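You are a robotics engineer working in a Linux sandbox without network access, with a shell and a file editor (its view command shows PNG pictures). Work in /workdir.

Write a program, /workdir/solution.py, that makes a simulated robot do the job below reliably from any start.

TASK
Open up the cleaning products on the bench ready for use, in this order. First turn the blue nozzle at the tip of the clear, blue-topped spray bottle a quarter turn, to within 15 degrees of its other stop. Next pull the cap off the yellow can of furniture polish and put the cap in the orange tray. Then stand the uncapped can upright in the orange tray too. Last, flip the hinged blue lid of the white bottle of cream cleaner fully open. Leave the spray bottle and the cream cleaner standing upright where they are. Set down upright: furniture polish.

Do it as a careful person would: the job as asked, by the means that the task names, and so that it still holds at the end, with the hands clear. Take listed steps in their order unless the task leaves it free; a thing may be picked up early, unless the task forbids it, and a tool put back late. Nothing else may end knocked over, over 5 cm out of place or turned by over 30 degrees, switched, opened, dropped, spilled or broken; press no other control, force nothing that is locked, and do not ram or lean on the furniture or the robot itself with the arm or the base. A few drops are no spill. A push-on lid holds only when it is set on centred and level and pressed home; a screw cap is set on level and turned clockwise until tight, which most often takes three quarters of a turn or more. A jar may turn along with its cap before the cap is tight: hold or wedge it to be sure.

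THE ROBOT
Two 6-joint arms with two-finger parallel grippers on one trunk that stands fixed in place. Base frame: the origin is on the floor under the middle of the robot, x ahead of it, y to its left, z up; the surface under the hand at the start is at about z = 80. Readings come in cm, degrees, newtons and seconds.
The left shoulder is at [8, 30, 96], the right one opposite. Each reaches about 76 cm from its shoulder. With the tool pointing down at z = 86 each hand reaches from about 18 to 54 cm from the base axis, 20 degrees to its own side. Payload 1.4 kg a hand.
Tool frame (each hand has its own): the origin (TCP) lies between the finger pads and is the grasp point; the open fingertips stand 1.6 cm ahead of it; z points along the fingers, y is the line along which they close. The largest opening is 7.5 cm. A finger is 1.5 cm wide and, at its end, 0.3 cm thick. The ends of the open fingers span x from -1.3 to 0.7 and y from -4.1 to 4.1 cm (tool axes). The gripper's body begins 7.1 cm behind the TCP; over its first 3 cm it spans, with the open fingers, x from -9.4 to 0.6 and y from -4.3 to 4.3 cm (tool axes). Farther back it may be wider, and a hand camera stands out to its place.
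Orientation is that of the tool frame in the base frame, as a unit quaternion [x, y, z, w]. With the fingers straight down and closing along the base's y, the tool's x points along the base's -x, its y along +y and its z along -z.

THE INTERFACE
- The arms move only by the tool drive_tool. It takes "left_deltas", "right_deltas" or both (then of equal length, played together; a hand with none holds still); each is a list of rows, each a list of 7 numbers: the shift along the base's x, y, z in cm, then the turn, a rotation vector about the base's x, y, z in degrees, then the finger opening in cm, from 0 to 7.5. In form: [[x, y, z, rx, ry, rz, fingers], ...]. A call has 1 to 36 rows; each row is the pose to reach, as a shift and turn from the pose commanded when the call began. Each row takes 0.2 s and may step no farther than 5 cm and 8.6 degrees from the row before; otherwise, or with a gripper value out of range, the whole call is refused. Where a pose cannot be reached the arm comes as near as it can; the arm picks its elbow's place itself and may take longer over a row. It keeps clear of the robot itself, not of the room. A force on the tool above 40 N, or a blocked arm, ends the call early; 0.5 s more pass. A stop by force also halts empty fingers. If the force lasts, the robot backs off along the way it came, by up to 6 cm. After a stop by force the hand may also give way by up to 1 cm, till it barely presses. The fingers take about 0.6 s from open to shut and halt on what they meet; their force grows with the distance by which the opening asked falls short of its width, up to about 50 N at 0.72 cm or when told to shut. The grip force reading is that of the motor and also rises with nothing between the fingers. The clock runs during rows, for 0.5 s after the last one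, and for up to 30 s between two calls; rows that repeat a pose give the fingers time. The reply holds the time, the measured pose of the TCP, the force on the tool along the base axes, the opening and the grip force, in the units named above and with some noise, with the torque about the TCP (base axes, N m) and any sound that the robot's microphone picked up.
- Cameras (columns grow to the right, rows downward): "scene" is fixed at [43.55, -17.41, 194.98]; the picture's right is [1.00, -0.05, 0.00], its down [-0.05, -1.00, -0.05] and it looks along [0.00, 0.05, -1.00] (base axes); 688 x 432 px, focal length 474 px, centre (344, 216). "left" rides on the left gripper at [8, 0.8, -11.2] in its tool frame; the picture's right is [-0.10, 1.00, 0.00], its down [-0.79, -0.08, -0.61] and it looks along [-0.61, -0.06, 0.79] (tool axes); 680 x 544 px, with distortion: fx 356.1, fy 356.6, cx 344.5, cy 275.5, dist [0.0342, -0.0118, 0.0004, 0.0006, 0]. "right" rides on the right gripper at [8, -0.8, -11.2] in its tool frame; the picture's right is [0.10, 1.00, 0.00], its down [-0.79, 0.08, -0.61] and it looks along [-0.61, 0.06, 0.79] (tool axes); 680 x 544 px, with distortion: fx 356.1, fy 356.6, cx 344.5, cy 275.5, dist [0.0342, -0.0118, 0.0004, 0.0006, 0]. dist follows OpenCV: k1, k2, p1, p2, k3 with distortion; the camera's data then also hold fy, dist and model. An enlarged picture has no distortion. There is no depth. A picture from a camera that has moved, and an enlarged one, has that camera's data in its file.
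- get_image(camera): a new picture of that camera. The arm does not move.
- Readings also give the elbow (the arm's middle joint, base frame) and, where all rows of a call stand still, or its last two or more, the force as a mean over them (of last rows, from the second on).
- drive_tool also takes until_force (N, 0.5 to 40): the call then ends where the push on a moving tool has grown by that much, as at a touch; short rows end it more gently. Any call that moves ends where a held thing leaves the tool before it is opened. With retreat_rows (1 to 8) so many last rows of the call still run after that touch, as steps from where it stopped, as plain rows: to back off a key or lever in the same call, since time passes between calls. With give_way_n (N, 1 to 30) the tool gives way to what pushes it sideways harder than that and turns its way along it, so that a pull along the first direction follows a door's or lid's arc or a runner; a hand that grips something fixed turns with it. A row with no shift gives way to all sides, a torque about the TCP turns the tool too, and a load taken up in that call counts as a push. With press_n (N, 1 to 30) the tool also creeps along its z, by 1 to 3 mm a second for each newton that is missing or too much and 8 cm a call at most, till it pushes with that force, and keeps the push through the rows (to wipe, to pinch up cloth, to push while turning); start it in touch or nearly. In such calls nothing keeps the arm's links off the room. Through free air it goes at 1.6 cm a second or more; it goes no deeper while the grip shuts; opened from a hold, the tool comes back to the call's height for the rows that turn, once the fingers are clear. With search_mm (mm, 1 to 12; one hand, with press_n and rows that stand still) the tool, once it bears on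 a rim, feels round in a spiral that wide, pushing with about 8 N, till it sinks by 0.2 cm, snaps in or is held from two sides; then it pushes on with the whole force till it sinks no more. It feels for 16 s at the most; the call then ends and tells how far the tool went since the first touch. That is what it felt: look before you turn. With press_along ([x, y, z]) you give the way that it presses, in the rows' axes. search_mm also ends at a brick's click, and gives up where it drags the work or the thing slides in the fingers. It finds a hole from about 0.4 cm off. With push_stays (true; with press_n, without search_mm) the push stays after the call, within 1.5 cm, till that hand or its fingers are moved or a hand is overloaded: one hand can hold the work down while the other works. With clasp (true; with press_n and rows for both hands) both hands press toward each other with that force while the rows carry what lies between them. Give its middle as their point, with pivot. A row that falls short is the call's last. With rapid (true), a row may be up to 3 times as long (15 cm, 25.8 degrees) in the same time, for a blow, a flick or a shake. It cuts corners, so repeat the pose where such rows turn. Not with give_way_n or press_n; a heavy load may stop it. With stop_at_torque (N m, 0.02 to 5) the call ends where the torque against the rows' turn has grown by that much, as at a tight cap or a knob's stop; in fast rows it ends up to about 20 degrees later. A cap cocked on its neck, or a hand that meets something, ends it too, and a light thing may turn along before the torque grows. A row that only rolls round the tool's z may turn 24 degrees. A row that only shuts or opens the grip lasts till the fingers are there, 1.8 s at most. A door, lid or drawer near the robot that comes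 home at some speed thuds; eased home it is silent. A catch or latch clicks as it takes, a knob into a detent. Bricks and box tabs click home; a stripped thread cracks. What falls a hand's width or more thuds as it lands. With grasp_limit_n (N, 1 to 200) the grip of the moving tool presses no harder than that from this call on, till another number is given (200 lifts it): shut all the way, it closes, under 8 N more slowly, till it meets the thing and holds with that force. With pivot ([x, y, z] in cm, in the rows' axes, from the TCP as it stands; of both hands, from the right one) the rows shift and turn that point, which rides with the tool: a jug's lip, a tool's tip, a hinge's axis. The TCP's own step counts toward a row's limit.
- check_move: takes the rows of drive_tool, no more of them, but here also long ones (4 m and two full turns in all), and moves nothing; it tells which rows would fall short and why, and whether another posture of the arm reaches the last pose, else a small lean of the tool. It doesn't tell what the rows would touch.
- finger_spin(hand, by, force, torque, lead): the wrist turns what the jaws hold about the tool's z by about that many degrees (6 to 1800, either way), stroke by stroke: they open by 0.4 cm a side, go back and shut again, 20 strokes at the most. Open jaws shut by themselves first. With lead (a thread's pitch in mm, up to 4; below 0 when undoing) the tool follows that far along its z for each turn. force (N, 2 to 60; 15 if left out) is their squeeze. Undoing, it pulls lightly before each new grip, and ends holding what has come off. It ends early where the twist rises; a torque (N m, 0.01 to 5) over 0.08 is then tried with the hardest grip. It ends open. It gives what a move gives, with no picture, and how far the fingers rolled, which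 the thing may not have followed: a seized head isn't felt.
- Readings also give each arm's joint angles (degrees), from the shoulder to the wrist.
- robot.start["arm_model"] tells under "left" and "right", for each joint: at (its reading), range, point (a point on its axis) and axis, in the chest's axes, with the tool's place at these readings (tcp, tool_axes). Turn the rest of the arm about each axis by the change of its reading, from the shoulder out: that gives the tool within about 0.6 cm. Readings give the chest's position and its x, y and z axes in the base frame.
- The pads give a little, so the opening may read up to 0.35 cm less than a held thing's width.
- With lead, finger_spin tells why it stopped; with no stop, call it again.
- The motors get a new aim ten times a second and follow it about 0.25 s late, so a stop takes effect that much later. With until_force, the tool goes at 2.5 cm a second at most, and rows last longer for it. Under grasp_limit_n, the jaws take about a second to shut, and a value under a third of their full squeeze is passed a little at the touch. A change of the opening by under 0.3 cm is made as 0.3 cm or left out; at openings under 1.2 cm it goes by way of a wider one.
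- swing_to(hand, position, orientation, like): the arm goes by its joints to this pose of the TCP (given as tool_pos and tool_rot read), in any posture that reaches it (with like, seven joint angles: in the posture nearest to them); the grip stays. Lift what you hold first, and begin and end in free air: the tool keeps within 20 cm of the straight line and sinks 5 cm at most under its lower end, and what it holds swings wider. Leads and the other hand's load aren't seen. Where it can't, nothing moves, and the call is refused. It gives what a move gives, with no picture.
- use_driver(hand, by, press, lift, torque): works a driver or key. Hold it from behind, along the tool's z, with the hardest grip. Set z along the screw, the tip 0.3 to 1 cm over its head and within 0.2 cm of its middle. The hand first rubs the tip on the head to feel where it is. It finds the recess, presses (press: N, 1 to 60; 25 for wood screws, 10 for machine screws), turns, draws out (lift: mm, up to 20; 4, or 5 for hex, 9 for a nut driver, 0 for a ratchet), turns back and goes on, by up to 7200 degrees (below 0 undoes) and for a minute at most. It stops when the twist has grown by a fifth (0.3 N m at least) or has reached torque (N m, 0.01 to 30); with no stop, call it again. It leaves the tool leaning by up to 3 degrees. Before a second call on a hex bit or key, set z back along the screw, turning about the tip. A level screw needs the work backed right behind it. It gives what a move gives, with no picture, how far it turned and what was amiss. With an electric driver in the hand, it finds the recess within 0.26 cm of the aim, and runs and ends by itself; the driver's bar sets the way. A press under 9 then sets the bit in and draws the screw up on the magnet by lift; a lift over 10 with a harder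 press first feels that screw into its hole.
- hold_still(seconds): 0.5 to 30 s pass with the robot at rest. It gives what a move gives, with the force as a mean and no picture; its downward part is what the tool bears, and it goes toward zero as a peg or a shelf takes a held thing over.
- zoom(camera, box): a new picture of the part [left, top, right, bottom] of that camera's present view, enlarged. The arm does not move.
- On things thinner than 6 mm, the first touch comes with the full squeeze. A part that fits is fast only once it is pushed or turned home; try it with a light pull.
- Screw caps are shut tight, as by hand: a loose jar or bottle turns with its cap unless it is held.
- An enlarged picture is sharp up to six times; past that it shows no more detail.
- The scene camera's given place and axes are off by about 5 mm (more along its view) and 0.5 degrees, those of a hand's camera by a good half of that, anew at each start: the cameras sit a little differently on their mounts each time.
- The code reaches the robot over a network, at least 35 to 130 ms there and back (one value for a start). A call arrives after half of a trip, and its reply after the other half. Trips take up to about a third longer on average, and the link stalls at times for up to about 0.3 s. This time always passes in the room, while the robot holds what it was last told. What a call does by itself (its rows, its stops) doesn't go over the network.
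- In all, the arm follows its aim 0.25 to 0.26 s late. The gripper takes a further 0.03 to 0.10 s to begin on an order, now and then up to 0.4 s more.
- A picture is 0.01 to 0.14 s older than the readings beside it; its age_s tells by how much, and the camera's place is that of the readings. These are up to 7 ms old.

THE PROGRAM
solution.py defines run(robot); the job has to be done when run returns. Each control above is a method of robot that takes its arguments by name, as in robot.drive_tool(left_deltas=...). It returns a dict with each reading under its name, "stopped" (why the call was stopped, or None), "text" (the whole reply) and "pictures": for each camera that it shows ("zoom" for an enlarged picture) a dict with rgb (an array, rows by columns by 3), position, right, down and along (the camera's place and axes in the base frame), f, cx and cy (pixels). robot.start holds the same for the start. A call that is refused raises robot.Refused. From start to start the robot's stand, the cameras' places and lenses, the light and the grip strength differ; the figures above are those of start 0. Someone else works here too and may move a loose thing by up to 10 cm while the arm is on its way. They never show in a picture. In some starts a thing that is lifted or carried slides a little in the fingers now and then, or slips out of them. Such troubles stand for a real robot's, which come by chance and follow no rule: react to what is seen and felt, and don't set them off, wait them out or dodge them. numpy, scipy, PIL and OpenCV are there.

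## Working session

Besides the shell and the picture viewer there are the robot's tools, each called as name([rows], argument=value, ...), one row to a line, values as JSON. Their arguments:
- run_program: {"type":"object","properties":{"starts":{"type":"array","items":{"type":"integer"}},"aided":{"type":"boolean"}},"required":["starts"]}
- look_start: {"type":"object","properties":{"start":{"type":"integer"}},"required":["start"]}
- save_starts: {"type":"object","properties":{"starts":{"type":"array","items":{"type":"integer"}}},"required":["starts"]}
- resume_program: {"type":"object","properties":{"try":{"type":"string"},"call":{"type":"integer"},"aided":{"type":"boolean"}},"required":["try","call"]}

Start 0 reads:
clock: 0.0
left_tool_pos: [39.6, 29.98, 88.8]
left_tool_rot: [0.005, 1.0, 0.003, -0.003]
left_contact_force: [-0.1, 0.5, -0.4]
left_moment: [0.01, 0.04, 0.01]
left_gripper_width: 7.51
left_grip_force: 0.1
left_joint angles: [0.3, 26.6, 0.0, 92.8, 60.8, 90.4, -0.3]
left_elbow: [19.8, 29.89, 119.6]
right_tool_pos: [39.58, -29.73, 88.4]
right_tool_rot: [-0.003, 1.0, 0.003, -0.003]
right_contact_force: [-1.0, 0.1, -0.3]
right_moment: [0.02, 0.01, 0.0]
right_gripper_width: 7.51
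right_grip_force: 0.0
right_joint angles: [0.3, 26.8, 0.0, 93.4, 60.1, 89.6, -0.2]
right_elbow: [19.91, -29.89, 119.59]
chest position: [0.01, -0.0, 96.01]
chest axes: [[1.0, 0.0, 0.0], [0.0, 1.0, 0.0], [0.0, 0.0, 1.0]]
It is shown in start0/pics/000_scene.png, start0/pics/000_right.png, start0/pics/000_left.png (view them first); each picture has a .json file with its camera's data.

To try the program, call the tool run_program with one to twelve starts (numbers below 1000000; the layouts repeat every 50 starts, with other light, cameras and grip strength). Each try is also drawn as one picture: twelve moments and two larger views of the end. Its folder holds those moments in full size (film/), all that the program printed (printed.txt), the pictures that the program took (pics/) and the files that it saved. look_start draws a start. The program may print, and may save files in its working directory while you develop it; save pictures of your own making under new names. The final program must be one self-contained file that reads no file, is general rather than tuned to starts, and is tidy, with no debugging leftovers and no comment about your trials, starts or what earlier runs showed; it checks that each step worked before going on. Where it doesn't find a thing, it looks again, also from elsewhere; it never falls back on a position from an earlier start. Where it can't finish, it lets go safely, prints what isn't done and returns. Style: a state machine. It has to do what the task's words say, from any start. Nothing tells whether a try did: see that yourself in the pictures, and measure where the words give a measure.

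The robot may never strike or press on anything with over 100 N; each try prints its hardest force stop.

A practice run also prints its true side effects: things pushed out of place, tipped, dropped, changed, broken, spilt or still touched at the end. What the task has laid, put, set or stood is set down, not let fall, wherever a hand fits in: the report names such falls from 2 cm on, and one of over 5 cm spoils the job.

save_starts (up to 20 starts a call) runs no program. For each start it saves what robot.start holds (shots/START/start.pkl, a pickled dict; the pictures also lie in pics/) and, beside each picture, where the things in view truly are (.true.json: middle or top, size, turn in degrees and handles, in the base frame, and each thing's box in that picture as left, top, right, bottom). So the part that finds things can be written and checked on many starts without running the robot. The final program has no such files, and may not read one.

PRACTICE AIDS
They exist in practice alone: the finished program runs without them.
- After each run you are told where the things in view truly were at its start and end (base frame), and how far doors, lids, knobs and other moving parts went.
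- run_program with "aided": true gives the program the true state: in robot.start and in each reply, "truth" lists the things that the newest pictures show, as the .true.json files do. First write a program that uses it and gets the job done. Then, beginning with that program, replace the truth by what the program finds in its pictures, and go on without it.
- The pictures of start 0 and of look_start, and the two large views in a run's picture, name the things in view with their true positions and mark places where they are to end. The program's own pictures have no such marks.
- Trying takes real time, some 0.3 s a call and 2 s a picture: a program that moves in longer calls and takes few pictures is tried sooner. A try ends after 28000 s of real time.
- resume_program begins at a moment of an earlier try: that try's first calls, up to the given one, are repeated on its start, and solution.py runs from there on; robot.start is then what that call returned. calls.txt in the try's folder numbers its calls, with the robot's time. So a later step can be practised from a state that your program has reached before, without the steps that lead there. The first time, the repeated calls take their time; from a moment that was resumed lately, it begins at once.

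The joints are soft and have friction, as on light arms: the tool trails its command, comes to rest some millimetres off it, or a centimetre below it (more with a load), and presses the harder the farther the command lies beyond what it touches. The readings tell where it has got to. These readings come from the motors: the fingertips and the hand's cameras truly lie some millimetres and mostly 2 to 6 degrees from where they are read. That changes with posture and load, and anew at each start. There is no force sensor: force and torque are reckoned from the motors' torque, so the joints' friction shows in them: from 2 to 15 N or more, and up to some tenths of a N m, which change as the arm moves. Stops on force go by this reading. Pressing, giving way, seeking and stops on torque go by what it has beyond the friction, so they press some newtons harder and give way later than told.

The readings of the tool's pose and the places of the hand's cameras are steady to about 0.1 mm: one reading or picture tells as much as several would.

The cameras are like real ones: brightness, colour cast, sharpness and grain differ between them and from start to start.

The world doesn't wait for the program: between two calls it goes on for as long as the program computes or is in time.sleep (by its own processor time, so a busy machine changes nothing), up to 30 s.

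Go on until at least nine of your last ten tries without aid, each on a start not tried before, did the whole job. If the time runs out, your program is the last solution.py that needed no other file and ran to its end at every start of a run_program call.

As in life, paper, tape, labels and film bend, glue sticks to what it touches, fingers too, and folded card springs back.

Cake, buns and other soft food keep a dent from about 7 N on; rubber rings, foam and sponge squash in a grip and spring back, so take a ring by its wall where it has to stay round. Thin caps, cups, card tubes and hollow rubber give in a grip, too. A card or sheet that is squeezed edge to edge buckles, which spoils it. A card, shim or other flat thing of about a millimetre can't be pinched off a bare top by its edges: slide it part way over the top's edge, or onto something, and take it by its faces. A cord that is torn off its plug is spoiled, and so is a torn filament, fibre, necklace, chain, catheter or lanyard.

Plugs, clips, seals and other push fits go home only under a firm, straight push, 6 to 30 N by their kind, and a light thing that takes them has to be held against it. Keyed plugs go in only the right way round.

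```bash
cd /workdir; ls -laR . | head -50; nproc; free -g; python3 -V; cat start0/pics/*.json
```

```text
.:
total 16
drwxr-xr-x  4 agent agent 4096 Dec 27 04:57 .
drwxr-xr-x 22 root  root  4096 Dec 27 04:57 ..
drwxr-xr-x  2 agent agent 4096 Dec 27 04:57 pics
drwxr-xr-x  3 agent agent 4096 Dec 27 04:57 start0

./pics:
total 8
drwxr-xr-x 2 agent agent 4096 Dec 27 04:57 .
drwxr-xr-x 4 agent agent 4096 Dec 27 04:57 ..

./start0:
total 12
drwxr-xr-x 3 agent agent 4096 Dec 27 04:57 .
drwxr-xr-x 4 agent agent 4096 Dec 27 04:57 ..
drwxr-xr-x 2 agent agent 4096 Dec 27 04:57 pics

./start0/pics:
total 1244
drwxr-xr-x 2 agent agent   4096 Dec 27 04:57 .
drwxr-xr-x 3 agent agent   4096 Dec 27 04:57 ..
-rw-r--r-- 1 agent agent    272 Jan  1  1970 000_left.json
-rw-r--r-- 1 agent agent 496556 Jan  1  1970 000_left.png
-rw-r--r-- 1 agent agent    274 Jan  1  1970 000_right.json
-rw-r--r-- 1 agent agent 379459 Jan  1  1970 000_right.png
-rw-r--r-- 1 agent agent    196 Jan  1  1970 000_scene.json
-rw-r--r-- 1 agent agent 369981 Jan  1  1970 000_scene.png
2
               total        used        free      shared  buff/cache   available
Mem:               3           0           3           0           0           3
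Swap:              0           0           0
Python 3.13.15
{"position": [31.66, 30.72, 99.97], "right": [0.1069, 0.9942, 0.0065], "down": [0.7885, -0.0888, 0.6086], "along": [0.6057, -0.06, -0.7935], "f": 356.1, "cx": 344.5, "cy": 275.5, "fy": 356.6, "dist": [0.0342, -0.0118, 0.0004, 0.0006, 0], "model": "radial", "age_s": 0.037}{"position": [31.65, -30.72, 99.64], "right": [-0.1059, 0.9943, 0.0079], "down": [0.7887, 0.0791, 0.6096], "along": [0.6056, 0.0708, -0.7927], "f": 356.1, "cx": 344.5, "cy": 275.5, "fy": 356.6, "dist": [0.0342, -0.0118, 0.0004, 0.0006, 0], "model": "radial", "age_s": 0.044}{"position": [43.55, -17.41, 194.98], "right": [0.9987, -0.0512, 0.0], "down": [-0.0511, -0.9976, -0.0471], "along": [0.0024, 0.047, -0.9989], "f": 473.8, "cx": 344.0, "cy": 216.0, "age_s": 0.046}
```

View /workdir/start0/pics/000_scene.png

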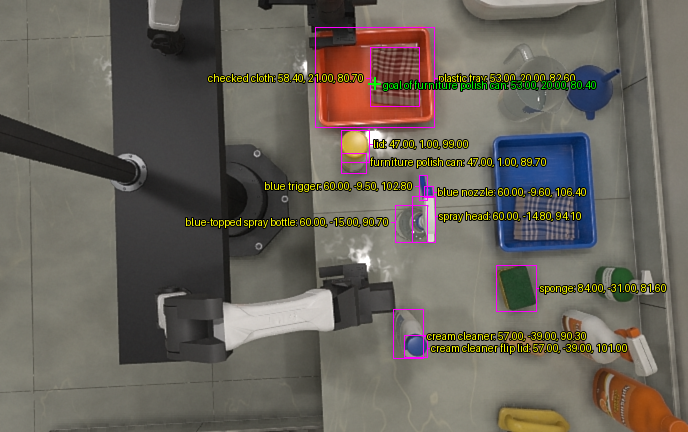

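View /workdir/start0/pics/000_right.png

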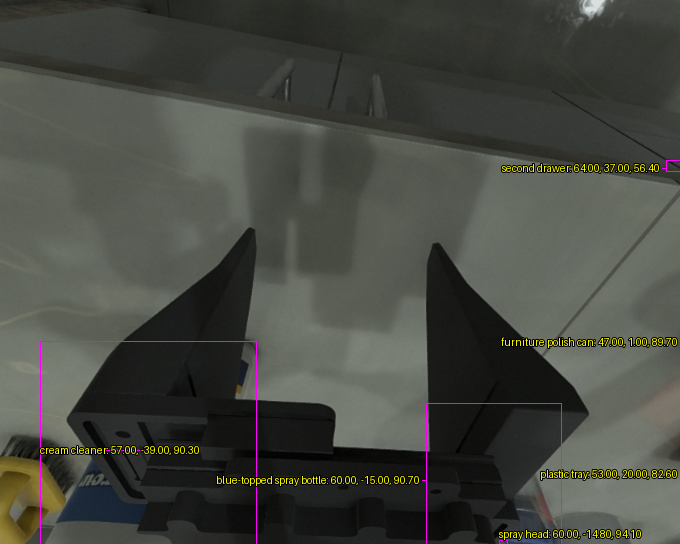

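View /workdir/start0/pics/000_left.png

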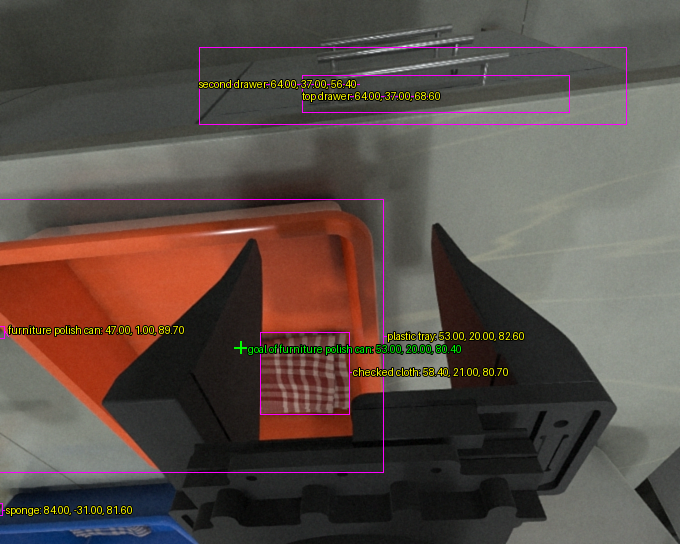

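save_starts(starts=[0,1,2,3,4,5,6,7,8,9,10,11,12,13,14,15,16,17,18,19])

```text
shots/0: start.pkl, pics/000_scene.true.json, pics/000_right.true.json, pics/000_left.true.json
shots/1: start.pkl, pics/000_scene.true.json, pics/000_right.true.json, pics/000_left.true.json
shots/2: start.pkl, pics/000_scene.true.json, pics/000_right.true.json, pics/000_left.true.json
shots/3: start.pkl, pics/000_scene.true.json, pics/000_right.true.json, pics/000_left.true.json
shots/4: start.pkl, pics/000_scene.true.json, pics/000_right.true.json, pics/000_left.true.json
shots/5: start.pkl, pics/000_scene.true.json, pics/000_right.true.json, pics/000_left.true.json
shots/6: start.pkl, pics/000_scene.true.json, pics/000_right.true.json, pics/000_left.true.json
shots/7: start.pkl, pics/000_scene.true.json, pics/000_right.true.json, pics/000_left.true.json
shots/8: start.pkl, pics/000_scene.true.json, pics/000_right.true.json, pics/000_left.true.json
shots/9: start.pkl, pics/000_scene.true.json, pics/000_right.true.json, pics/000_left.true.json
shots/10: start.pkl, pics/000_scene.true.json, pics/000_right.true.json, pics/000_left.true.json
shots/11: start.pkl, pics/000_scene.true.json, pics/000_right.true.json, pics/000_left.true.json
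shots/12: start.pkl, pics/000_scene.true.json, pics/000_right.true.json, pics/000_left.true.json
shots/13: start.pkl, pics/000_scene.true.json, pics/000_right.true.json, pics/000_left.true.json
shots/14: start.pkl, pics/000_scene.true.json, pics/000_right.true.json, pics/000_left.true.json
shots/15: start.pkl, pics/000_scene.true.json, pics/000_right.true.json, pics/000_left.true.json
shots/16: start.pkl, pics/000_scene.true.json, pics/000_right.true.json, pics/000_left.true.json
shots/17: start.pkl, pics/000_scene.true.json, pics/000_right.true.json, pics/000_left.true.json
shots/18: start.pkl, pics/000_scene.true.json, pics/000_right.true.json, pics/000_left.true.json
shots/19: start.pkl, pics/000_scene.true.json, pics/000_right.true.json, pics/000_left.true.json
```

look_start(start=1)

```text
clock: 0.0
left_tool_pos: [39.81, 30.19, 88.71]
left_tool_rot: [0.001, 1.0, 0.003, 0.002]
left_contact_force: [0.0, 0.5, 0.2]
left_moment: [0.02, 0.01, -0.02]
left_gripper_width: 7.5
left_grip_force: 0.0
left_joint angles: [-0.1, 26.6, 0.0, 93.0, 60.2, 90.3, -0.2]
left_elbow: [19.83, 30.0, 119.61]
right_tool_pos: [39.86, -29.97, 88.58]
right_tool_rot: [-0.004, 1.0, -0.003, 0.004]
right_contact_force: [0.8, 0.5, -0.5]
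right_moment: [0.03, 0.0, -0.01]
right_gripper_width: 7.5
right_grip_force: 0.0
right_joint angles: [0.2, 26.6, 0.0, 93.2, 59.7, 90.4, -0.3]
right_elbow: [19.8, -29.9, 119.61]
chest position: [0.0, -0.01, 96.01]
chest axes: [[1.0, 0.0, 0.0], [0.0, 1.0, 0.0], [0.0, 0.0, 1.0]]
pictures: runs/002_start1/pics/000_scene.png, runs/002_start1/pics/000_right.png, runs/002_start1/pics/000_left.png
```

```bash
cd /workdir; ls -R shots/0; cat shots/0/pics/000_scene.true.json; echo; python3 -c "
import pickle,numpy as np
d=pickle.load(open('shots/0/start.pkl','rb'))
for k,v in d.items():
    if k=='pictures':
        for c,p in v.items(): print(c,{a:(b.shape if hasattr(b,'shape') else b) for a,b in p.items()})
    else: print(k,repr(v))
"
```

```text
shots/0:
pics
start.pkl

shots/0/pics:
000_left.json
000_left.png
000_left.true.json
000_right.json
000_right.png
000_right.true.json
000_scene.json
000_scene.png
000_scene.true.json
{"time_s": 0.0, "things": [{"name": "blue nozzle", "centre": [60.0, -9.6, 106.4], "handles": [[60.0, -9.5, 106.4]], "moves": "turns", "axis": [0.0, -1.0, 0.0], "pivot": [60.0, -10.0, 106.4], "now": 0.0, "shut_open": [0.0, 90.0], "box": [424, 186, 433, 197]}, {"name": "furniture polish can", "centre": [47.0, 1.0, 89.7], "size": [5.7, 5.7, 19.5], "yaw": -90.0, "tilt": 0, "foot_top_z": [80.0, 99.5], "box": [341, 153, 366, 173]}, {"name": "tray", "top": [53.0, 20.0, 80.4], "size": [23.0, 18.6], "yaw": 0.0}, {"name": "cream cleaner flip lid", "centre": [57.0, -39.0, 101.0], "handles": [[54.8, -39.0, 100.7]], "moves": "turns", "axis": [0.0, 1.0, 0.0], "pivot": [59.0, -39.0, 100.7], "now": -0.0, "shut_open": [0.0, 150.0], "box": [404, 335, 427, 357]}, {"name": "plastic tray", "centre": [53.0, 20.0, 82.6], "size": [27.0, 22.6, 5.3], "yaw": 0.0, "tilt": 0, "foot_top_z":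 [80.0, 85.3], "box": [315, 27, 434, 127]}, {"name": "cream cleaner", "centre": [57.0, -39.0, 90.3], "size": [8.0, 4.6, 20.5], "yaw": -90.0, "tilt": 0, "foot_top_z": [80.0, 100.5], "box": [393, 309, 423, 358]}, {"name": "checked cloth", "centre": [58.4, 21.0, 80.7], "corners": [[64.6, 27.7, 80.9], [53.4, 28.7, 80.5], [52.5, 14.9, 81.4], [63.6, 13.6, 80.8]], "top_z": 81.7, "own_corners": [[64.6, 27.7, 80.9], [64.2, 28.0, 81.0], [64.4, 26.2, 81.3], [63.9, 26.1, 81.3]], "lies_open": 0.26, "box": [370, 47, 419, 106]}, {"name": "blue-topped spray bottle", "centre": [60.0, -15.0, 90.7], "size": [7.9, 7.9, 21.4], "yaw": -90.0, "tilt": 0, "foot_top_z": [80.0, 101.4], "box": [395, 205, 427, 242]}, {"name": "spray head", "centre": [60.0, -14.8, 94.1], "size": [8.5, 3.4, 26.3], "yaw": -90.0, "tilt": 0, "foot_top_z": [81.0, 107.2], "box": [412, 196, 435, 242]}, {"name": "lid", "centre": [47.0, 1.0, 99.0], "size": [5.7, 5.7, 5.2], "yaw": -90.0, "tilt": 0, "foot_top_z": [96.4, 101.6], "box": [341, 130, 369, 162]}, {"name": "blue trigger", "centre": [60.0, -9.5, 102.8], "handles": [[60.0, -8.0, 101.6]], "moves": "turns", "axis": [-1.0, 0.0, 0.0], "pivot": [60.0, -11.4, 105.6], "now": -0.0, "shut_open": [0.0, 30.0], "box": [419, 175, 427, 200]}, {"name": "top drawer", "centre": [64.0, 37.0, 68.6], "handles": [[39.2, 37.0, 69.9]], "moves": "slides", "axis": [-1.0, 0.0, 0.0], "now": 0.0, "shut_open": [0.0, 47.5]}, {"name": "second drawer", "centre": [64.0, 37.0, 56.4], "handles": [[39.2, 37.0, 57.7]], "moves": "slides", "axis": [-1.0, 0.0, 0.0], "now": 0.0, "shut_open": [0.0, 47.5]}, {"name": "sponge", "centre": [84.0, -31.0, 81.6], "corners": [[87.9, -34.8, 80.3], [86.0, -26.0, 80.3], [80.1, -27.2, 80.3], [82.0, -36.0, 82.9]], "top_z": 83.2, "box": [496, 265, 536, 311]}]}
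stopped None
text 'clock: 0.0\nleft_tool_pos: [39.6, 29.98, 88.8]\nleft_tool_rot: [0.005, 1.0, 0.003, -0.003]\nleft_contact_force: [-0.1, 0.5, -0.4]\nleft_moment: [0.01, 0.04, 0.01]\nleft_gripper_width: 7.51\nleft_grip_force: 0.1\nleft_joint angles: [0.3, 26.6, 0.0, 92.8, 60.8, 90.4, -0.3]\nleft_elbow: [19.8, 29.89, 119.6]\nright_tool_pos: [39.58, -29.73, 88.4]\nright_tool_rot: [-0.003, 1.0, 0.003, -0.003]\nright_contact_force: [-1.0, 0.1, -0.3]\nright_moment: [0.02, 0.01, 0.0]\nright_gripper_width: 7.51\nright_grip_force: 0.0\nright_joint angles: [0.3, 26.8, 0.0, 93.4, 60.1, 89.6, -0.2]\nright_elbow: [19.91, -29.89, 119.59]\nchest position: [0.01, -0.0, 96.01]\nchest axes: [[1.0, 0.0, 0.0], [0.0, 1.0, 0.0], [0.0, 0.0, 1.0]]'
clock 0.0
left_tool_pos [39.6, 29.98, 88.8]
left_tool_rot [0.005, 1.0, 0.003, -0.003]
left_contact_force [-0.1, 0.5, -0.4]
left_moment [0.01, 0.04, 0.01]
left_gripper_width 7.51
left_grip_force 0.1
left_joint angles [0.3, 26.6, 0.0, 92.8, 60.8, 90.4, -0.3]
left_elbow [19.8, 29.89, 119.6]
right_tool_pos [39.58, -29.73, 88.4]
right_tool_rot [-0.003, 1.0, 0.003, -0.003]
right_contact_force [-1.0, 0.1, -0.3]
right_moment [0.02, 0.01, 0.0]
right_gripper_width 7.51
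right_grip_force 0.0
right_joint angles [0.3, 26.8, 0.0, 93.4, 60.1, 89.6, -0.2]
right_elbow [19.91, -29.89, 119.59]
chest position [0.01, -0.0, 96.01]
chest axes [[1.0, 0.0, 0.0], [0.0, 1.0, 0.0], [0.0, 0.0, 1.0]]
scene {'position': (3,), 'right': (3,), 'down': (3,), 'along': (3,), 'f': 473.8, 'cx': 344.0, 'cy': 216.0, 'age_s': 0.046, 'rgb': (432, 688, 3)}
right {'position': (3,), 'right': (3,), 'down': (3,), 'along': (3,), 'f': 356.1, 'cx': 344.5, 'cy': 275.5, 'fy': 356.6, 'dist': (5,), 'model': 'radial', 'age_s': 0.044, 'rgb': (544, 680, 3)}
left {'position': (3,), 'right': (3,), 'down': (3,), 'along': (3,), 'f': 356.1, 'cx': 344.5, 'cy': 275.5, 'fy': 356.6, 'dist': (5,), 'model': 'radial', 'age_s': 0.037, 'rgb': (544, 680, 3)}
arm_model {'left': {'at': [0.29, 26.59, 0.0, 92.84, 60.84, 90.36, -0.28], 'range': [[-148.0, 173.0], [-88.0, 118.0], [0.0, 0.0], [2.0, 175.0], [-88.0, 88.0], [2.0, 178.0], [-118.0, 118.0]], 'point': [[6.0, 30.0, -4.09], [8.0, 29.99, 0.0], [8.0, 29.99, 0.0], [19.82, 29.93, 23.61], [44.1, 29.81, 16.8], [48.02, 29.79, 9.38], [44.05, 29.83, 5.87]], 'axis': [[0.0, 0.0, -1.0], [0.005, 1.0, 0.0], [0.0, 0.0, 0.0], [0.005, 1.0, 0.0], [0.005, 1.0, 0.0], [1.0, -0.005, -0.0047], [0.0047, -0.0063, 1.0]], 'slides': [False, False, False, False, False, False, False], 'tcp': [39.59, 29.96, -7.21], 'tool_axes': [[-0.9999, 0.01, 0.0047], [0.01, 0.9999, 0.0063], [-0.0047, 0.0063, -1.0]]}, 'right': {'at': [0.26, 26.83, 0.0, 93.4, 60.07, 89.6, -0.18], 'range': [[-148.0, 173.0], [-88.0, 118.0], [0.0, 0.0], [2.0, 175.0], [-88.0, 88.0], [2.0, 178.0], [-118.0, 118.0]], 'point': [[6.0, -30.0, -4.09], [8.0, -29.99, 0.0], [8.0, -29.99, 0.0], [19.92, -29.93, 23.56], [44.1, -29.82, 16.41], [48.02, -29.81, 8.99], [44.05, -29.8, 5.48]], 'axis': [[0.0, 0.0, 1.0], [-0.0046, 1.0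, 0.0], [0.0, 0.0, 0.0], [-0.0046, 1.0, 0.0], [-0.0046, 1.0, 0.0], [-1.0, -0.0046, 0.0052], [-0.0052, 0.007, -1.0]], 'slides': [False, False, False, False, False, False, False], 'tcp': [39.58, -29.74, -7.6], 'tool_axes': [[-1.0, -0.0078, 0.0052], [-0.0078, 0.9999, 0.0071], [-0.0052, 0.007, -1.0]]}}
```

save_starts(starts=[20,21,22,23,24,25,26,27,28,29,30,31,32,33,34,35,36,37,38,39])

```text
shots/20: start.pkl, pics/000_scene.true.json, pics/000_right.true.json, pics/000_left.true.json
shots/21: start.pkl, pics/000_scene.true.json, pics/000_right.true.json, pics/000_left.true.json
shots/22: start.pkl, pics/000_scene.true.json, pics/000_right.true.json, pics/000_left.true.json
shots/23: start.pkl, pics/000_scene.true.json, pics/000_right.true.json, pics/000_left.true.json
shots/24: start.pkl, pics/000_scene.true.json, pics/000_right.true.json, pics/000_left.true.json
shots/25: start.pkl, pics/000_scene.true.json, pics/000_right.true.json, pics/000_left.true.json
shots/26: start.pkl, pics/000_scene.true.json, pics/000_right.true.json, pics/000_left.true.json
shots/27: start.pkl, pics/000_scene.true.json, pics/000_right.true.json, pics/000_left.true.json
shots/28: start.pkl, pics/000_scene.true.json, pics/000_right.true.json, pics/000_left.true.json
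shots/29: start.pkl, pics/000_scene.true.json, pics/000_right.true.json, pics/000_left.true.json
shots/30: start.pkl, pics/000_scene.true.json, pics/000_right.true.json, pics/000_left.true.json
shots/31: start.pkl, pics/000_scene.true.json, pics/000_right.true.json, pics/000_left.true.json
shots/32: start.pkl, pics/000_scene.true.json, pics/000_right.true.json, pics/000_left.true.json
shots/33: start.pkl, pics/000_scene.true.json, pics/000_right.true.json, pics/000_left.true.json
shots/34: start.pkl, pics/000_scene.true.json, pics/000_right.true.json, pics/000_left.true.json
shots/35: start.pkl, pics/000_scene.true.json, pics/000_right.true.json, pics/000_left.true.json
shots/36: start.pkl, pics/000_scene.true.json, pics/000_right.true.json, pics/000_left.true.json
shots/37: start.pkl, pics/000_scene.true.json, pics/000_right.true.json, pics/000_left.true.json
shots/38: start.pkl, pics/000_scene.true.json, pics/000_right.true.json, pics/000_left.true.json
shots/39: start.pkl, pics/000_scene.true.json, pics/000_right.true.json, pics/000_left.true.json
```

View /workdir/runs/002_start1/pics/000_scene.png

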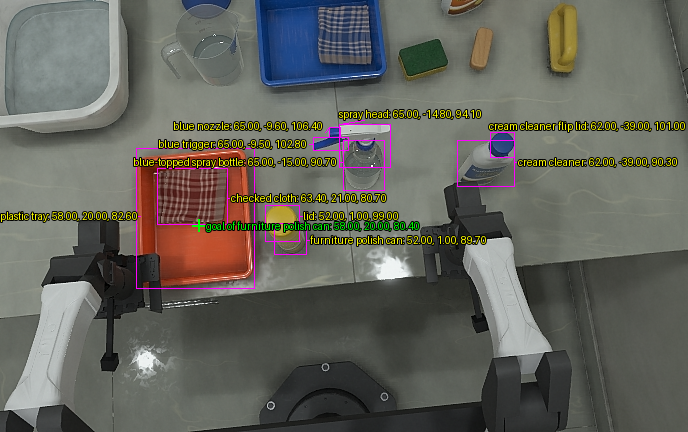

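```bash
cd /workdir; cat > tab.py <<'E'
import json,pickle,numpy as np
for s in range(40):
    t=json.load(open(f'shots/{s}/pics/000_scene.true.json'))['things']
    d=pickle.load(open(f'shots/{s}/start.pkl','rb'))
    T={x['name']:x for x in t}
    def g(n,k='centre'):
        return T[n][k] if n in T else None
    p=d['pictures']['scene']
    print(s,'noz',g('blue nozzle'),g('blue nozzle','axis'),g('blue nozzle','now'),'bot',g('blue-topped spray bottle'),'can',g('furniture polish can'),'cream',g('cream cleaner'),g('cream cleaner','yaw'),'tray',g('plastic tray'),g('plastic tray','yaw'),'cl',g('checked cloth'))
    print('    cam',p['position'],p['along'],p['right'],p['f'],p['rgb'].shape,d['left_tool_pos'],d['chest position'],d['pictures']['left']['f'],d['pictures']['left']['rgb'].shape)
E
python3 tab.py
```

```text
0 noz [60.0, -9.6, 106.4] [0.0, -1.0, 0.0] 0.0 bot [60.0, -15.0, 90.7] can [47.0, 1.0, 89.7] cream [57.0, -39.0, 90.3] -90.0 tray [53.0, 20.0, 82.6] 0.0 cl [58.4, 21.0, 80.7]
    cam [ 43.55 -17.41 194.98] [ 0.0024  0.047  -0.9989] [ 0.9987 -0.0512  0.    ] 473.8 (432, 688, 3) [39.6, 29.98, 88.8] [0.01, -0.0, 96.01] 356.1 (544, 680, 3)
1 noz [65.0, -9.6, 106.4] [0.0, -1.0, 0.0] 0.0 bot [65.0, -15.0, 90.7] can [52.0, 1.0, 89.7] cream [62.0, -39.0, 90.3] -90.0 tray [58.0, 20.0, 82.6] 0.0 cl [63.4, 21.0, 80.7]
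    cam [ 32.06  -8.34 194.44] [ 0.2141 -0.0208 -0.9766] [-0.0966 -0.9953  0.    ] 551.7 (432, 688, 3) [39.81, 30.19, 88.71] [0.0, -0.01, 96.01] 356.1 (544, 680, 3)
2 noz [55.0, -4.6, 106.4] [0.0, -1.0, 0.0] 0.0 bot [55.0, -10.0, 90.7] can [42.0, 6.0, 89.7] cream [52.0, -34.0, 90.3] -90.0 tray [48.0, 25.0, 82.6] 0.0 cl [53.4, 26.0, 80.7]
    cam [ 41.69 -16.34 229.56] [-0.0198  0.0699 -0.9974] [0.9623 0.2721 0.    ] 593.5 (432, 688, 3) [39.76, 30.29, 88.7] [-0.01, 0.01, 96.02] 356.1 (544, 680, 3)
3 noz [65.0, -4.6, 106.4] [0.0, -1.0, 0.0] 0.0 bot [65.0, -10.0, 90.7] can [52.0, 6.0, 89.7] cream [62.0, -34.0, 90.3] -90.0 tray [58.0, 25.0, 82.6] 0.0 cl [63.4, 26.0, 80.7]
    cam [ 47.33  28.91 190.96] [-0.0031 -0.4005 -0.9163] [-1.      0.0078  0.    ] 437.5 (432, 688, 3) [39.73, 30.0, 88.58] [-0.01, -0.02, 96.01] 356.1 (544, 680, 3)
4 noz [60.0, -4.6, 106.4] [0.0, -1.0, 0.0] 0.0 bot [60.0, -10.0, 90.7] can [47.0, 6.0, 89.7] cream [57.0, -34.0, 90.3] -90.0 tray [53.0, 25.0, 82.6] 0.0 cl [58.4, 26.0, 80.7]
    cam [ 60.53  25.37 190.34] [-0.1824 -0.3365 -0.9239] [-0.8791  0.4766  0.    ] 464.9 (432, 688, 3) [39.8, 29.97, 88.65] [-0.01, 0.01, 96.0] 356.1 (544, 680, 3)
5 noz [60.0, -9.6, 106.4] [0.0, -1.0, 0.0] 0.0 bot [60.0, -15.0, 90.7] can [47.0, 1.0, 89.7] cream [57.0, -39.0, 90.3] -90.0 tray [53.0, 20.0, 82.6] 0.0 cl [58.4, 21.0, 80.7]
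    cam [ 40.49 -40.81 188.22] [ 0.0755  0.3375 -0.9383] [ 0.9759 -0.2183  0.    ] 551.1 (432, 688, 3) [39.67, 30.03, 88.65] [0.0, -0.0, 96.0] 356.1 (544, 680, 3)
6 noz [65.0, -9.6, 106.4] [0.0, -1.0, 0.0] 0.0 bot [65.0, -15.0, 90.7] can [52.0, 1.0, 89.7] cream [62.0, -39.0, 90.3] -90.0 tray [58.0, 20.0, 82.6] 0.0 cl [63.4, 21.0, 80.7]
    cam [ 45.74   1.4  195.69] [ 0.045  -0.1604 -0.986 ] [-0.9628 -0.2701  0.    ] 388.3 (432, 688, 3) [39.63, 29.99, 88.67] [-0.01, -0.0, 95.99] 356.1 (544, 680, 3)
7 noz [55.0, -4.6, 106.4] [0.0, -1.0, 0.0] 0.0 bot [55.0, -10.0, 90.7] can [42.0, 6.0, 89.7] cream [52.0, -34.0, 90.3] -90.0 tray [48.0, 25.0, 82.6] 0.0 cl [53.4, 26.0, 80.7]
    cam [ 35.47 -27.22 227.63] [ 0.0373  0.1698 -0.9848] [ 0.9768 -0.2143  0.    ] 593.5 (432, 688, 3) [39.76, 30.24, 88.63] [0.01, -0.01, 95.99] 356.1 (544, 680, 3)
8 noz [65.0, -4.6, 106.4] [0.0, -1.0, 0.0] 0.0 bot [65.0, -10.0, 90.7] can [52.0, 6.0, 89.7] cream [62.0, -34.0, 90.3] -90.0 tray [58.0, 25.0, 82.6] 0.0 cl [63.4, 26.0, 80.7]
    cam [ 32.29   8.9  193.84] [ 0.1683 -0.2097 -0.9632] [-0.7798 -0.626   0.    ] 375.7 (432, 688, 3) [39.81, 29.89, 88.61] [-0.01, -0.01, 96.0] 356.1 (544, 680, 3)
9 noz [55.0, 0.4, 106.4] [0.0, -1.0, 0.0] 0.0 bot [55.0, -5.0, 90.7] can [42.0, 11.0, 89.7] cream [52.0, -29.0, 90.3] -90.0 tray [48.0, 30.0, 82.6] 0.0 cl [53.4, 31.0, 80.7]
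    cam [ 20.16 -18.83 190.32] [ 0.2678  0.191  -0.9444] [ 0.5805 -0.8142  0.    ] 581.1 (432, 688, 3) [39.37, 30.08, 88.69] [-0.01, -0.01, 95.99] 356.1 (544, 680, 3)
10 noz [60.0, -9.6, 106.4] [0.0, -1.0, 0.0] 0.0 bot [60.0, -15.0, 90.7] can [47.0, 1.0, 89.7] cream [57.0, -39.0, 90.3] -90.0 tray [53.0, 20.0, 82.6] 0.0 cl [58.4, 21.0, 80.7]
    cam [ 11.01  -3.8  189.86] [ 0.4004 -0.062  -0.9142] [-0.153  -0.9882  0.    ] 519.3 (432, 688, 3) [39.66, 29.96, 88.5] [0.0, -0.01, 96.0] 356.1 (544, 680, 3)
11 noz [65.0, -9.6, 106.4] [0.0, -1.0, 0.0] 0.0 bot [65.0, -15.0, 90.7] can [52.0, 1.0, 89.7] cream [62.0, -39.0, 90.3] -90.0 tray [58.0, 20.0, 82.6] 0.0 cl [63.4, 21.0, 80.7]
    cam [ 22.67  19.45 188.75] [ 0.2757 -0.3509 -0.8949] [-0.7863 -0.6179  0.    ] 384.6 (432, 688, 3) [39.9, 30.03, 89.27] [0.01, 0.0, 95.99] 356.1 (544, 680, 3)
12 noz [55.0, -4.6, 106.4] [0.0, -1.0, 0.0] 0.0 bot [55.0, -10.0, 90.7] can [42.0, 6.0, 89.7] cream [52.0, -34.0, 90.3] -90.0 tray [48.0, 25.0, 82.6] 0.0 cl [53.4, 26.0, 80.7]
    cam [ 43.45 -17.32 229.36] [-0.0217  0.0825 -0.9964] [0.9672 0.2542 0.    ] 593.5 (432, 688, 3) [39.68, 29.99, 88.69] [0.01, 0.0, 96.02] 356.1 (544, 680, 3)
13 noz [65.0, -4.6, 106.4] [0.0, -1.0, 0.0] 0.0 bot [65.0, -10.0, 90.7] can [52.0, 6.0, 89.7] cream [62.0, -34.0, 90.3] -90.0 tray [58.0, 25.0, 82.6] 0.0 cl [63.4, 26.0, 80.7]
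    cam [ 19.78  -0.46 191.06] [ 0.3431 -0.0965 -0.9343] [-0.2707 -0.9626  0.    ] 469.5 (432, 688, 3) [39.76, 29.98, 88.71] [-0.01, -0.0, 96.01] 356.1 (544, 680, 3)
14 noz [55.0, 0.4, 106.4] [0.0, -1.0, 0.0] 0.0 bot [55.0, -5.0, 90.7] can [42.0, 11.0, 89.7] cream [52.0, -29.0, 90.3] -90.0 tray [48.0, 30.0, 82.6] 0.0 cl [53.4, 31.0, 80.7]
    cam [ 27.14  22.22 192.97] [ 0.15   -0.2855 -0.9466] [-0.8853 -0.4651  0.    ] 384.4 (432, 688, 3) [39.61, 29.98, 88.55] [0.0, -0.01, 95.97] 356.1 (544, 680, 3)
15 noz [60.0, -9.6, 106.4] [0.0, -1.0, 0.0] 0.0 bot [60.0, -15.0, 90.7] can [47.0, 1.0, 89.7] cream [57.0, -39.0, 90.3] -90.0 tray [53.0, 20.0, 82.6] 0.0 cl [58.4, 21.0, 80.7]
    cam [ 13.49  15.76 188.48] [ 0.3475 -0.2883 -0.8923] [-0.6385 -0.7696  0.    ] 396.5 (432, 688, 3) [39.88, 30.23, 88.66] [-0.01, 0.01, 96.02] 356.1 (544, 680, 3)
16 noz [65.0, -9.6, 106.4] [0.0, -1.0, 0.0] 0.0 bot [65.0, -15.0, 90.7] can [52.0, 1.0, 89.7] cream [62.0, -39.0, 90.3] -90.0 tray [58.0, 20.0, 82.6] 0.0 cl [63.4, 21.0, 80.7]
    cam [ 23.71  16.83 189.86] [ 0.2623 -0.3229 -0.9094] [-0.7763 -0.6304  0.    ] 377.3 (432, 688, 3) [39.69, 30.05, 88.51] [0.01, 0.01, 96.0] 356.1 (544, 680, 3)
17 noz [55.0, -4.6, 106.4] [0.0, -1.0, 0.0] 0.0 bot [55.0, -10.0, 90.7] can [42.0, 6.0, 89.7] cream [52.0, -34.0, 90.3] -90.0 tray [48.0, 25.0, 82.6] 0.0 cl [53.4, 26.0, 80.7]
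    cam [ 23.82 -28.   189.94] [ 0.2163  0.2375 -0.947 ] [ 0.7393 -0.6733  0.    ] 567.9 (432, 688, 3) [39.96, 29.89, 88.63] [0.01, -0.01, 96.01] 356.1 (544, 680, 3)
18 noz [65.0, -4.6, 106.4] [0.0, -1.0, 0.0] 0.0 bot [65.0, -10.0, 90.7] can [52.0, 6.0, 89.7] cream [62.0, -34.0, 90.3] -90.0 tray [58.0, 25.0, 82.6] 0.0 cl [63.4, 26.0, 80.7]
    cam [ 31.59 -19.52 191.92] [ 0.2174  0.1277 -0.9677] [ 0.5064 -0.8623  0.    ] 528.3 (432, 688, 3) [39.71, 29.78, 88.52] [0.0, 0.01, 95.99] 356.1 (544, 680, 3)
19 noz [55.0, 0.4, 106.4] [0.0, -1.0, 0.0] 0.0 bot [55.0, -5.0, 90.7] can [42.0, 11.0, 89.7] cream [52.0, -29.0, 90.3] -90.0 tray [48.0, 30.0, 82.6] 0.0 cl [53.4, 31.0, 80.7]
    cam [ 47.52 -28.1  188.6 ] [-0.1135  0.2638 -0.9579] [0.9186 0.3951 0.    ] 452.0 (432, 688, 3) [39.72, 30.19, 88.51] [-0.01, 0.01, 96.0] 356.1 (544, 680, 3)
20 noz [60.0, -9.6, 106.4] [0.0, -1.0, 0.0] 0.0 bot [60.0, -15.0, 90.7] can [47.0, 1.0, 89.7] cream [57.0, -39.0, 90.3] -90.0 tray [53.0, 20.0, 82.6] 0.0 cl [58.4, 21.0, 80.7]
    cam [ 39.79   1.64 195.59] [ 0.0461 -0.1629 -0.9856] [-0.9621 -0.2725  0.    ] 384.9 (432, 688, 3) [39.97, 29.95, 88.48] [-0.0, -0.0, 95.99] 356.1 (544, 680, 3)
21 noz [65.0, -9.6, 106.4] [0.0, -1.0, 0.0] 0.0 bot [65.0, -15.0, 90.7] can [52.0, 1.0, 89.7] cream [62.0, -39.0, 90.3] -90.0 tray [58.0, 20.0, 82.6] 0.0 cl [63.4, 21.0, 80.7]
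    cam [ 30.49 -26.42 191.34] [ 0.2337  0.1581 -0.9593] [ 0.5604 -0.8283  0.    ] 536.8 (432, 688, 3) [39.78, 29.99, 88.56] [-0.02, -0.01, 96.01] 356.1 (544, 680, 3)
22 noz [55.0, -4.6, 106.4] [0.0, -1.0, 0.0] 0.0 bot [55.0, -10.0, 90.7] can [42.0, 6.0, 89.7] cream [52.0, -34.0, 90.3] -90.0 tray [48.0, 25.0, 82.6] 0.0 cl [53.4, 26.0, 80.7]
    cam [ 47.87 -28.32 190.52] [-0.0763  0.23   -0.9702] [0.9491 0.3149 0.    ] 437.3 (432, 688, 3) [39.81, 29.67, 88.71] [0.01, -0.01, 96.01] 356.1 (544, 680, 3)
23 noz [65.0, -4.6, 106.4] [0.0, -1.0, 0.0] 0.0 bot [65.0, -10.0, 90.7] can [52.0, 6.0, 89.7] cream [62.0, -34.0, 90.3] -90.0 tray [58.0, 25.0, 82.6] 0.0 cl [63.4, 26.0, 80.7]
    cam [ 36.69  26.92 190.83] [ 0.1379 -0.3848 -0.9127] [-0.9414 -0.3374  0.    ] 403.2 (432, 688, 3) [39.81, 30.25, 88.53] [0.01, 0.01, 96.0] 356.1 (544, 680, 3)
24 noz [60.0, -4.6, 106.4] [0.0, -1.0, 0.0] 0.0 bot [60.0, -10.0, 90.7] can [47.0, 6.0, 89.7] cream [57.0, -34.0, 90.3] -90.0 tray [53.0, 25.0, 82.6] 0.0 cl [58.4, 26.0, 80.7]
    cam [ 75.77   4.57 189.49] [-0.328  -0.1596 -0.9311] [-0.4375  0.8992  0.    ] 514.5 (432, 688, 3) [39.78, 30.13, 88.5] [0.01, 0.0, 96.01] 356.1 (544, 680, 3)
25 noz [60.0, -9.6, 106.4] [0.0, -1.0, 0.0] 0.0 bot [60.0, -15.0, 90.7] can [47.0, 1.0, 89.7] cream [57.0, -39.0, 90.3] -90.0 tray [53.0, 20.0, 82.6] 0.0 cl [58.4, 21.0, 80.7]
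    cam [  5.48 -12.99 224.73] [ 0.3437  0.0294 -0.9386] [ 0.0851 -0.9964  0.    ] 593.5 (432, 688, 3) [39.71, 30.01, 88.55] [0.01, 0.01, 96.0] 356.1 (544, 680, 3)
26 noz [65.0, -9.6, 106.4] [0.0, -1.0, 0.0] 0.0 bot [65.0, -15.0, 90.7] can [52.0, 1.0, 89.7] cream [62.0, -39.0, 90.3] -90.0 tray [58.0, 20.0, 82.6] 0.0 cl [63.4, 21.0, 80.7]
    cam [ 12.58   3.09 188.26] [ 0.4213 -0.1629 -0.8922] [-0.3607 -0.9327  0.    ] 449.6 (432, 688, 3) [39.43, 30.24, 88.8] [0.0, 0.0, 96.0] 356.1 (544, 680, 3)
27 noz [65.0, 0.4, 106.4] [0.0, -1.0, 0.0] 0.0 bot [65.0, -5.0, 90.7] can [52.0, 11.0, 89.7] cream [62.0, -29.0, 90.3] -90.0 tray [58.0, 30.0, 82.6] 0.0 cl [63.4, 31.0, 80.7]
    cam [ 73.82 -19.52 188.11] [-0.3052  0.1507 -0.9403] [0.4427 0.8967 0.    ] 505.4 (432, 688, 3) [39.66, 30.03, 88.56] [-0.0, 0.01, 96.0] 356.1 (544, 680, 3)
28 noz [65.0, -4.6, 106.4] [0.0, -1.0, 0.0] 0.0 bot [65.0, -10.0, 90.7] can [52.0, 6.0, 89.7] cream [62.0, -34.0, 90.3] -90.0 tray [58.0, 25.0, 82.6] 0.0 cl [63.4, 26.0, 80.7]
    cam [ 26.58   5.69 192.87] [ 0.2458 -0.1718 -0.954 ] [-0.573  -0.8196  0.    ] 396.0 (432, 688, 3) [39.77, 30.28, 88.4] [-0.01, -0.01, 96.0] 356.1 (544, 680, 3)
29 noz [60.0, -4.6, 106.4] [0.0, -1.0, 0.0] 0.0 bot [60.0, -10.0, 90.7] can [47.0, 6.0, 89.7] cream [57.0, -34.0, 90.3] -90.0 tray [53.0, 25.0, 82.6] 0.0 cl [58.4, 26.0, 80.7]
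    cam [ 42.88  27.02 191.58] [-0.0111 -0.3806 -0.9247] [-0.9996  0.0291  0.    ] 440.4 (432, 688, 3) [39.81, 30.0, 88.47] [0.01, 0.0, 96.01] 356.1 (544, 680, 3)
30 noz [65.0, -9.6, 106.4] [0.0, -1.0, 0.0] 0.0 bot [65.0, -15.0, 90.7] can [52.0, 1.0, 89.7] cream [62.0, -39.0, 90.3] -90.0 tray [58.0, 20.0, 82.6] 0.0 cl [63.4, 21.0, 80.7]
    cam [ 33.62  -4.89 194.74] [ 0.1743 -0.1    -0.9796] [-0.4978 -0.8673  0.    ] 403.7 (432, 688, 3) [39.7, 30.05, 88.52] [-0.0, 0.0, 96.0] 356.1 (544, 680, 3)
31 noz [65.0, 0.4, 106.4] [0.0, -1.0, 0.0] 0.0 bot [65.0, -5.0, 90.7] can [52.0, 11.0, 89.7] cream [62.0, -29.0, 90.3] -90.0 tray [58.0, 30.0, 82.6] 0.0 cl [63.4, 31.0, 80.7]
    cam [ 50.65  17.69 194.37] [-0.0288 -0.2304 -0.9727] [-0.9923  0.1241  0.    ] 456.7 (432, 688, 3) [39.8, 30.2, 88.64] [0.01, 0.01, 96.01] 356.1 (544, 680, 3)
32 noz [65.0, -4.6, 106.4] [0.0, -1.0, 0.0] 0.0 bot [65.0, -10.0, 90.7] can [52.0, 6.0, 89.7] cream [62.0, -34.0, 90.3] -90.0 tray [58.0, 25.0, 82.6] 0.0 cl [63.4, 26.0, 80.7]
    cam [ 34.54   7.35 194.35] [ 0.1463 -0.1909 -0.9707] [-0.7937 -0.6084  0.    ] 375.2 (432, 688, 3) [39.84, 30.11, 88.58] [-0.01, -0.01, 96.01] 356.1 (544, 680, 3)
33 noz [60.0, -4.6, 106.4] [0.0, -1.0, 0.0] 0.0 bot [60.0, -10.0, 90.7] can [47.0, 6.0, 89.7] cream [57.0, -34.0, 90.3] -90.0 tray [53.0, 25.0, 82.6] 0.0 cl [58.4, 26.0, 80.7]
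    cam [  5.4    5.19 224.71] [ 0.3258 -0.0983 -0.9403] [-0.2888 -0.9574  0.    ] 593.5 (432, 688, 3) [39.7, 30.04, 88.68] [-0.0, 0.01, 96.01] 356.1 (544, 680, 3)
34 noz [55.0, -4.6, 106.4] [0.0, -1.0, 0.0] 0.0 bot [55.0, -10.0, 90.7] can [42.0, 6.0, 89.7] cream [52.0, -34.0, 90.3] -90.0 tray [48.0, 25.0, 82.6] 0.0 cl [53.4, 26.0, 80.7]
    cam [ 46.1  -18.71 193.35] [-0.0657  0.1112 -0.9916] [0.8611 0.5084 0.    ] 397.1 (432, 688, 3) [39.51, 30.43, 88.92] [-0.02, 0.0, 96.0] 356.1 (544, 680, 3)
35 noz [65.0, -4.6, 106.4] [0.0, -1.0, 0.0] 0.0 bot [65.0, -10.0, 90.7] can [52.0, 6.0, 89.7] cream [62.0, -34.0, 90.3] -90.0 tray [58.0, 25.0, 82.6] 0.0 cl [63.4, 26.0, 80.7]
    cam [ 24.38   0.69 192.47] [ 0.2847 -0.1122 -0.952 ] [-0.3666 -0.9304  0.    ] 439.0 (432, 688, 3) [39.61, 30.26, 88.75] [-0.01, 0.01, 96.01] 356.1 (544, 680, 3)
36 noz [60.0, -4.6, 106.4] [0.0, -1.0, 0.0] 0.0 bot [60.0, -10.0, 90.7] can [47.0, 6.0, 89.7] cream [57.0, -34.0, 90.3] -90.0 tray [53.0, 25.0, 82.6] 0.0 cl [58.4, 26.0, 80.7]
    cam [ 33.28  -1.54 195.13] [ 0.1295 -0.0808 -0.9883] [-0.5294 -0.8484  0.    ] 402.3 (432, 688, 3) [39.96, 30.29, 88.6] [0.01, -0.01, 95.99] 356.1 (544, 680, 3)
37 noz [55.0, -4.6, 106.4] [0.0, -1.0, 0.0] 0.0 bot [55.0, -10.0, 90.7] can [42.0, 6.0, 89.7] cream [52.0, -34.0, 90.3] -90.0 tray [48.0, 25.0, 82.6] 0.0 cl [53.4, 26.0, 80.7]
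    cam [ 37.91  -9.75 230.31] [ 6.000e-04  2.590e-02 -9.997e-01] [ 0.     -0.9997 -0.0259] 593.5 (432, 688, 3) [39.94, 30.25, 88.7] [0.0, 0.02, 95.99] 356.1 (544, 680, 3)
38 noz [65.0, -4.6, 106.4] [0.0, -1.0, 0.0] 0.0 bot [65.0, -10.0, 90.7] can [52.0, 6.0, 89.7] cream [62.0, -34.0, 90.3] -90.0 tray [58.0, 25.0, 82.6] 0.0 cl [63.4, 26.0, 80.7]
    cam [ 12.66   3.21 188.28] [ 0.419  -0.1377 -0.8975] [-0.3123 -0.95    0.    ] 463.3 (432, 688, 3) [39.64, 30.08, 88.59] [-0.01, 0.01, 96.01] 356.1 (544, 680, 3)
39 noz [60.0, -4.6, 106.4] [0.0, -1.0, 0.0] 0.0 bot [60.0, -10.0, 90.7] can [47.0, 6.0, 89.7] cream [57.0, -34.0, 90.3] -90.0 tray [53.0, 25.0, 82.6] 0.0 cl [58.4, 26.0, 80.7]
    cam [ 22.59   6.56 228.81] [ 0.1797 -0.1131 -0.9772] [-0.5324 -0.8465  0.    ] 585.1 (432, 688, 3) [39.96, 30.12, 88.56] [0.0, 0.01, 96.0] 356.1 (544, 680, 3)
```

```bash
cd /workdir; cat > mont.py <<'E'
import pickle,numpy as np,cv2,sys
for k in range(4):
    ims=[]
    for s in range(k*9,k*9+9):
        d=pickle.load(open(f'shots/{s}/start.pkl','rb'))
        im=d['pictures']['scene']['rgb'][:,:,::-1].copy()
        im=cv2.resize(im,(688,432))
        cv2.putText(im,str(s),(5,25),0,0.8,(0,255,255),2)
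        ims.append(im)
    cv2.imwrite(f'pics/m{k}.png',np.vstack([np.hstack(ims[i*3:i*3+3]) for i in range(3)]))
E
python3 mont.py
```

```text
(no output)
```

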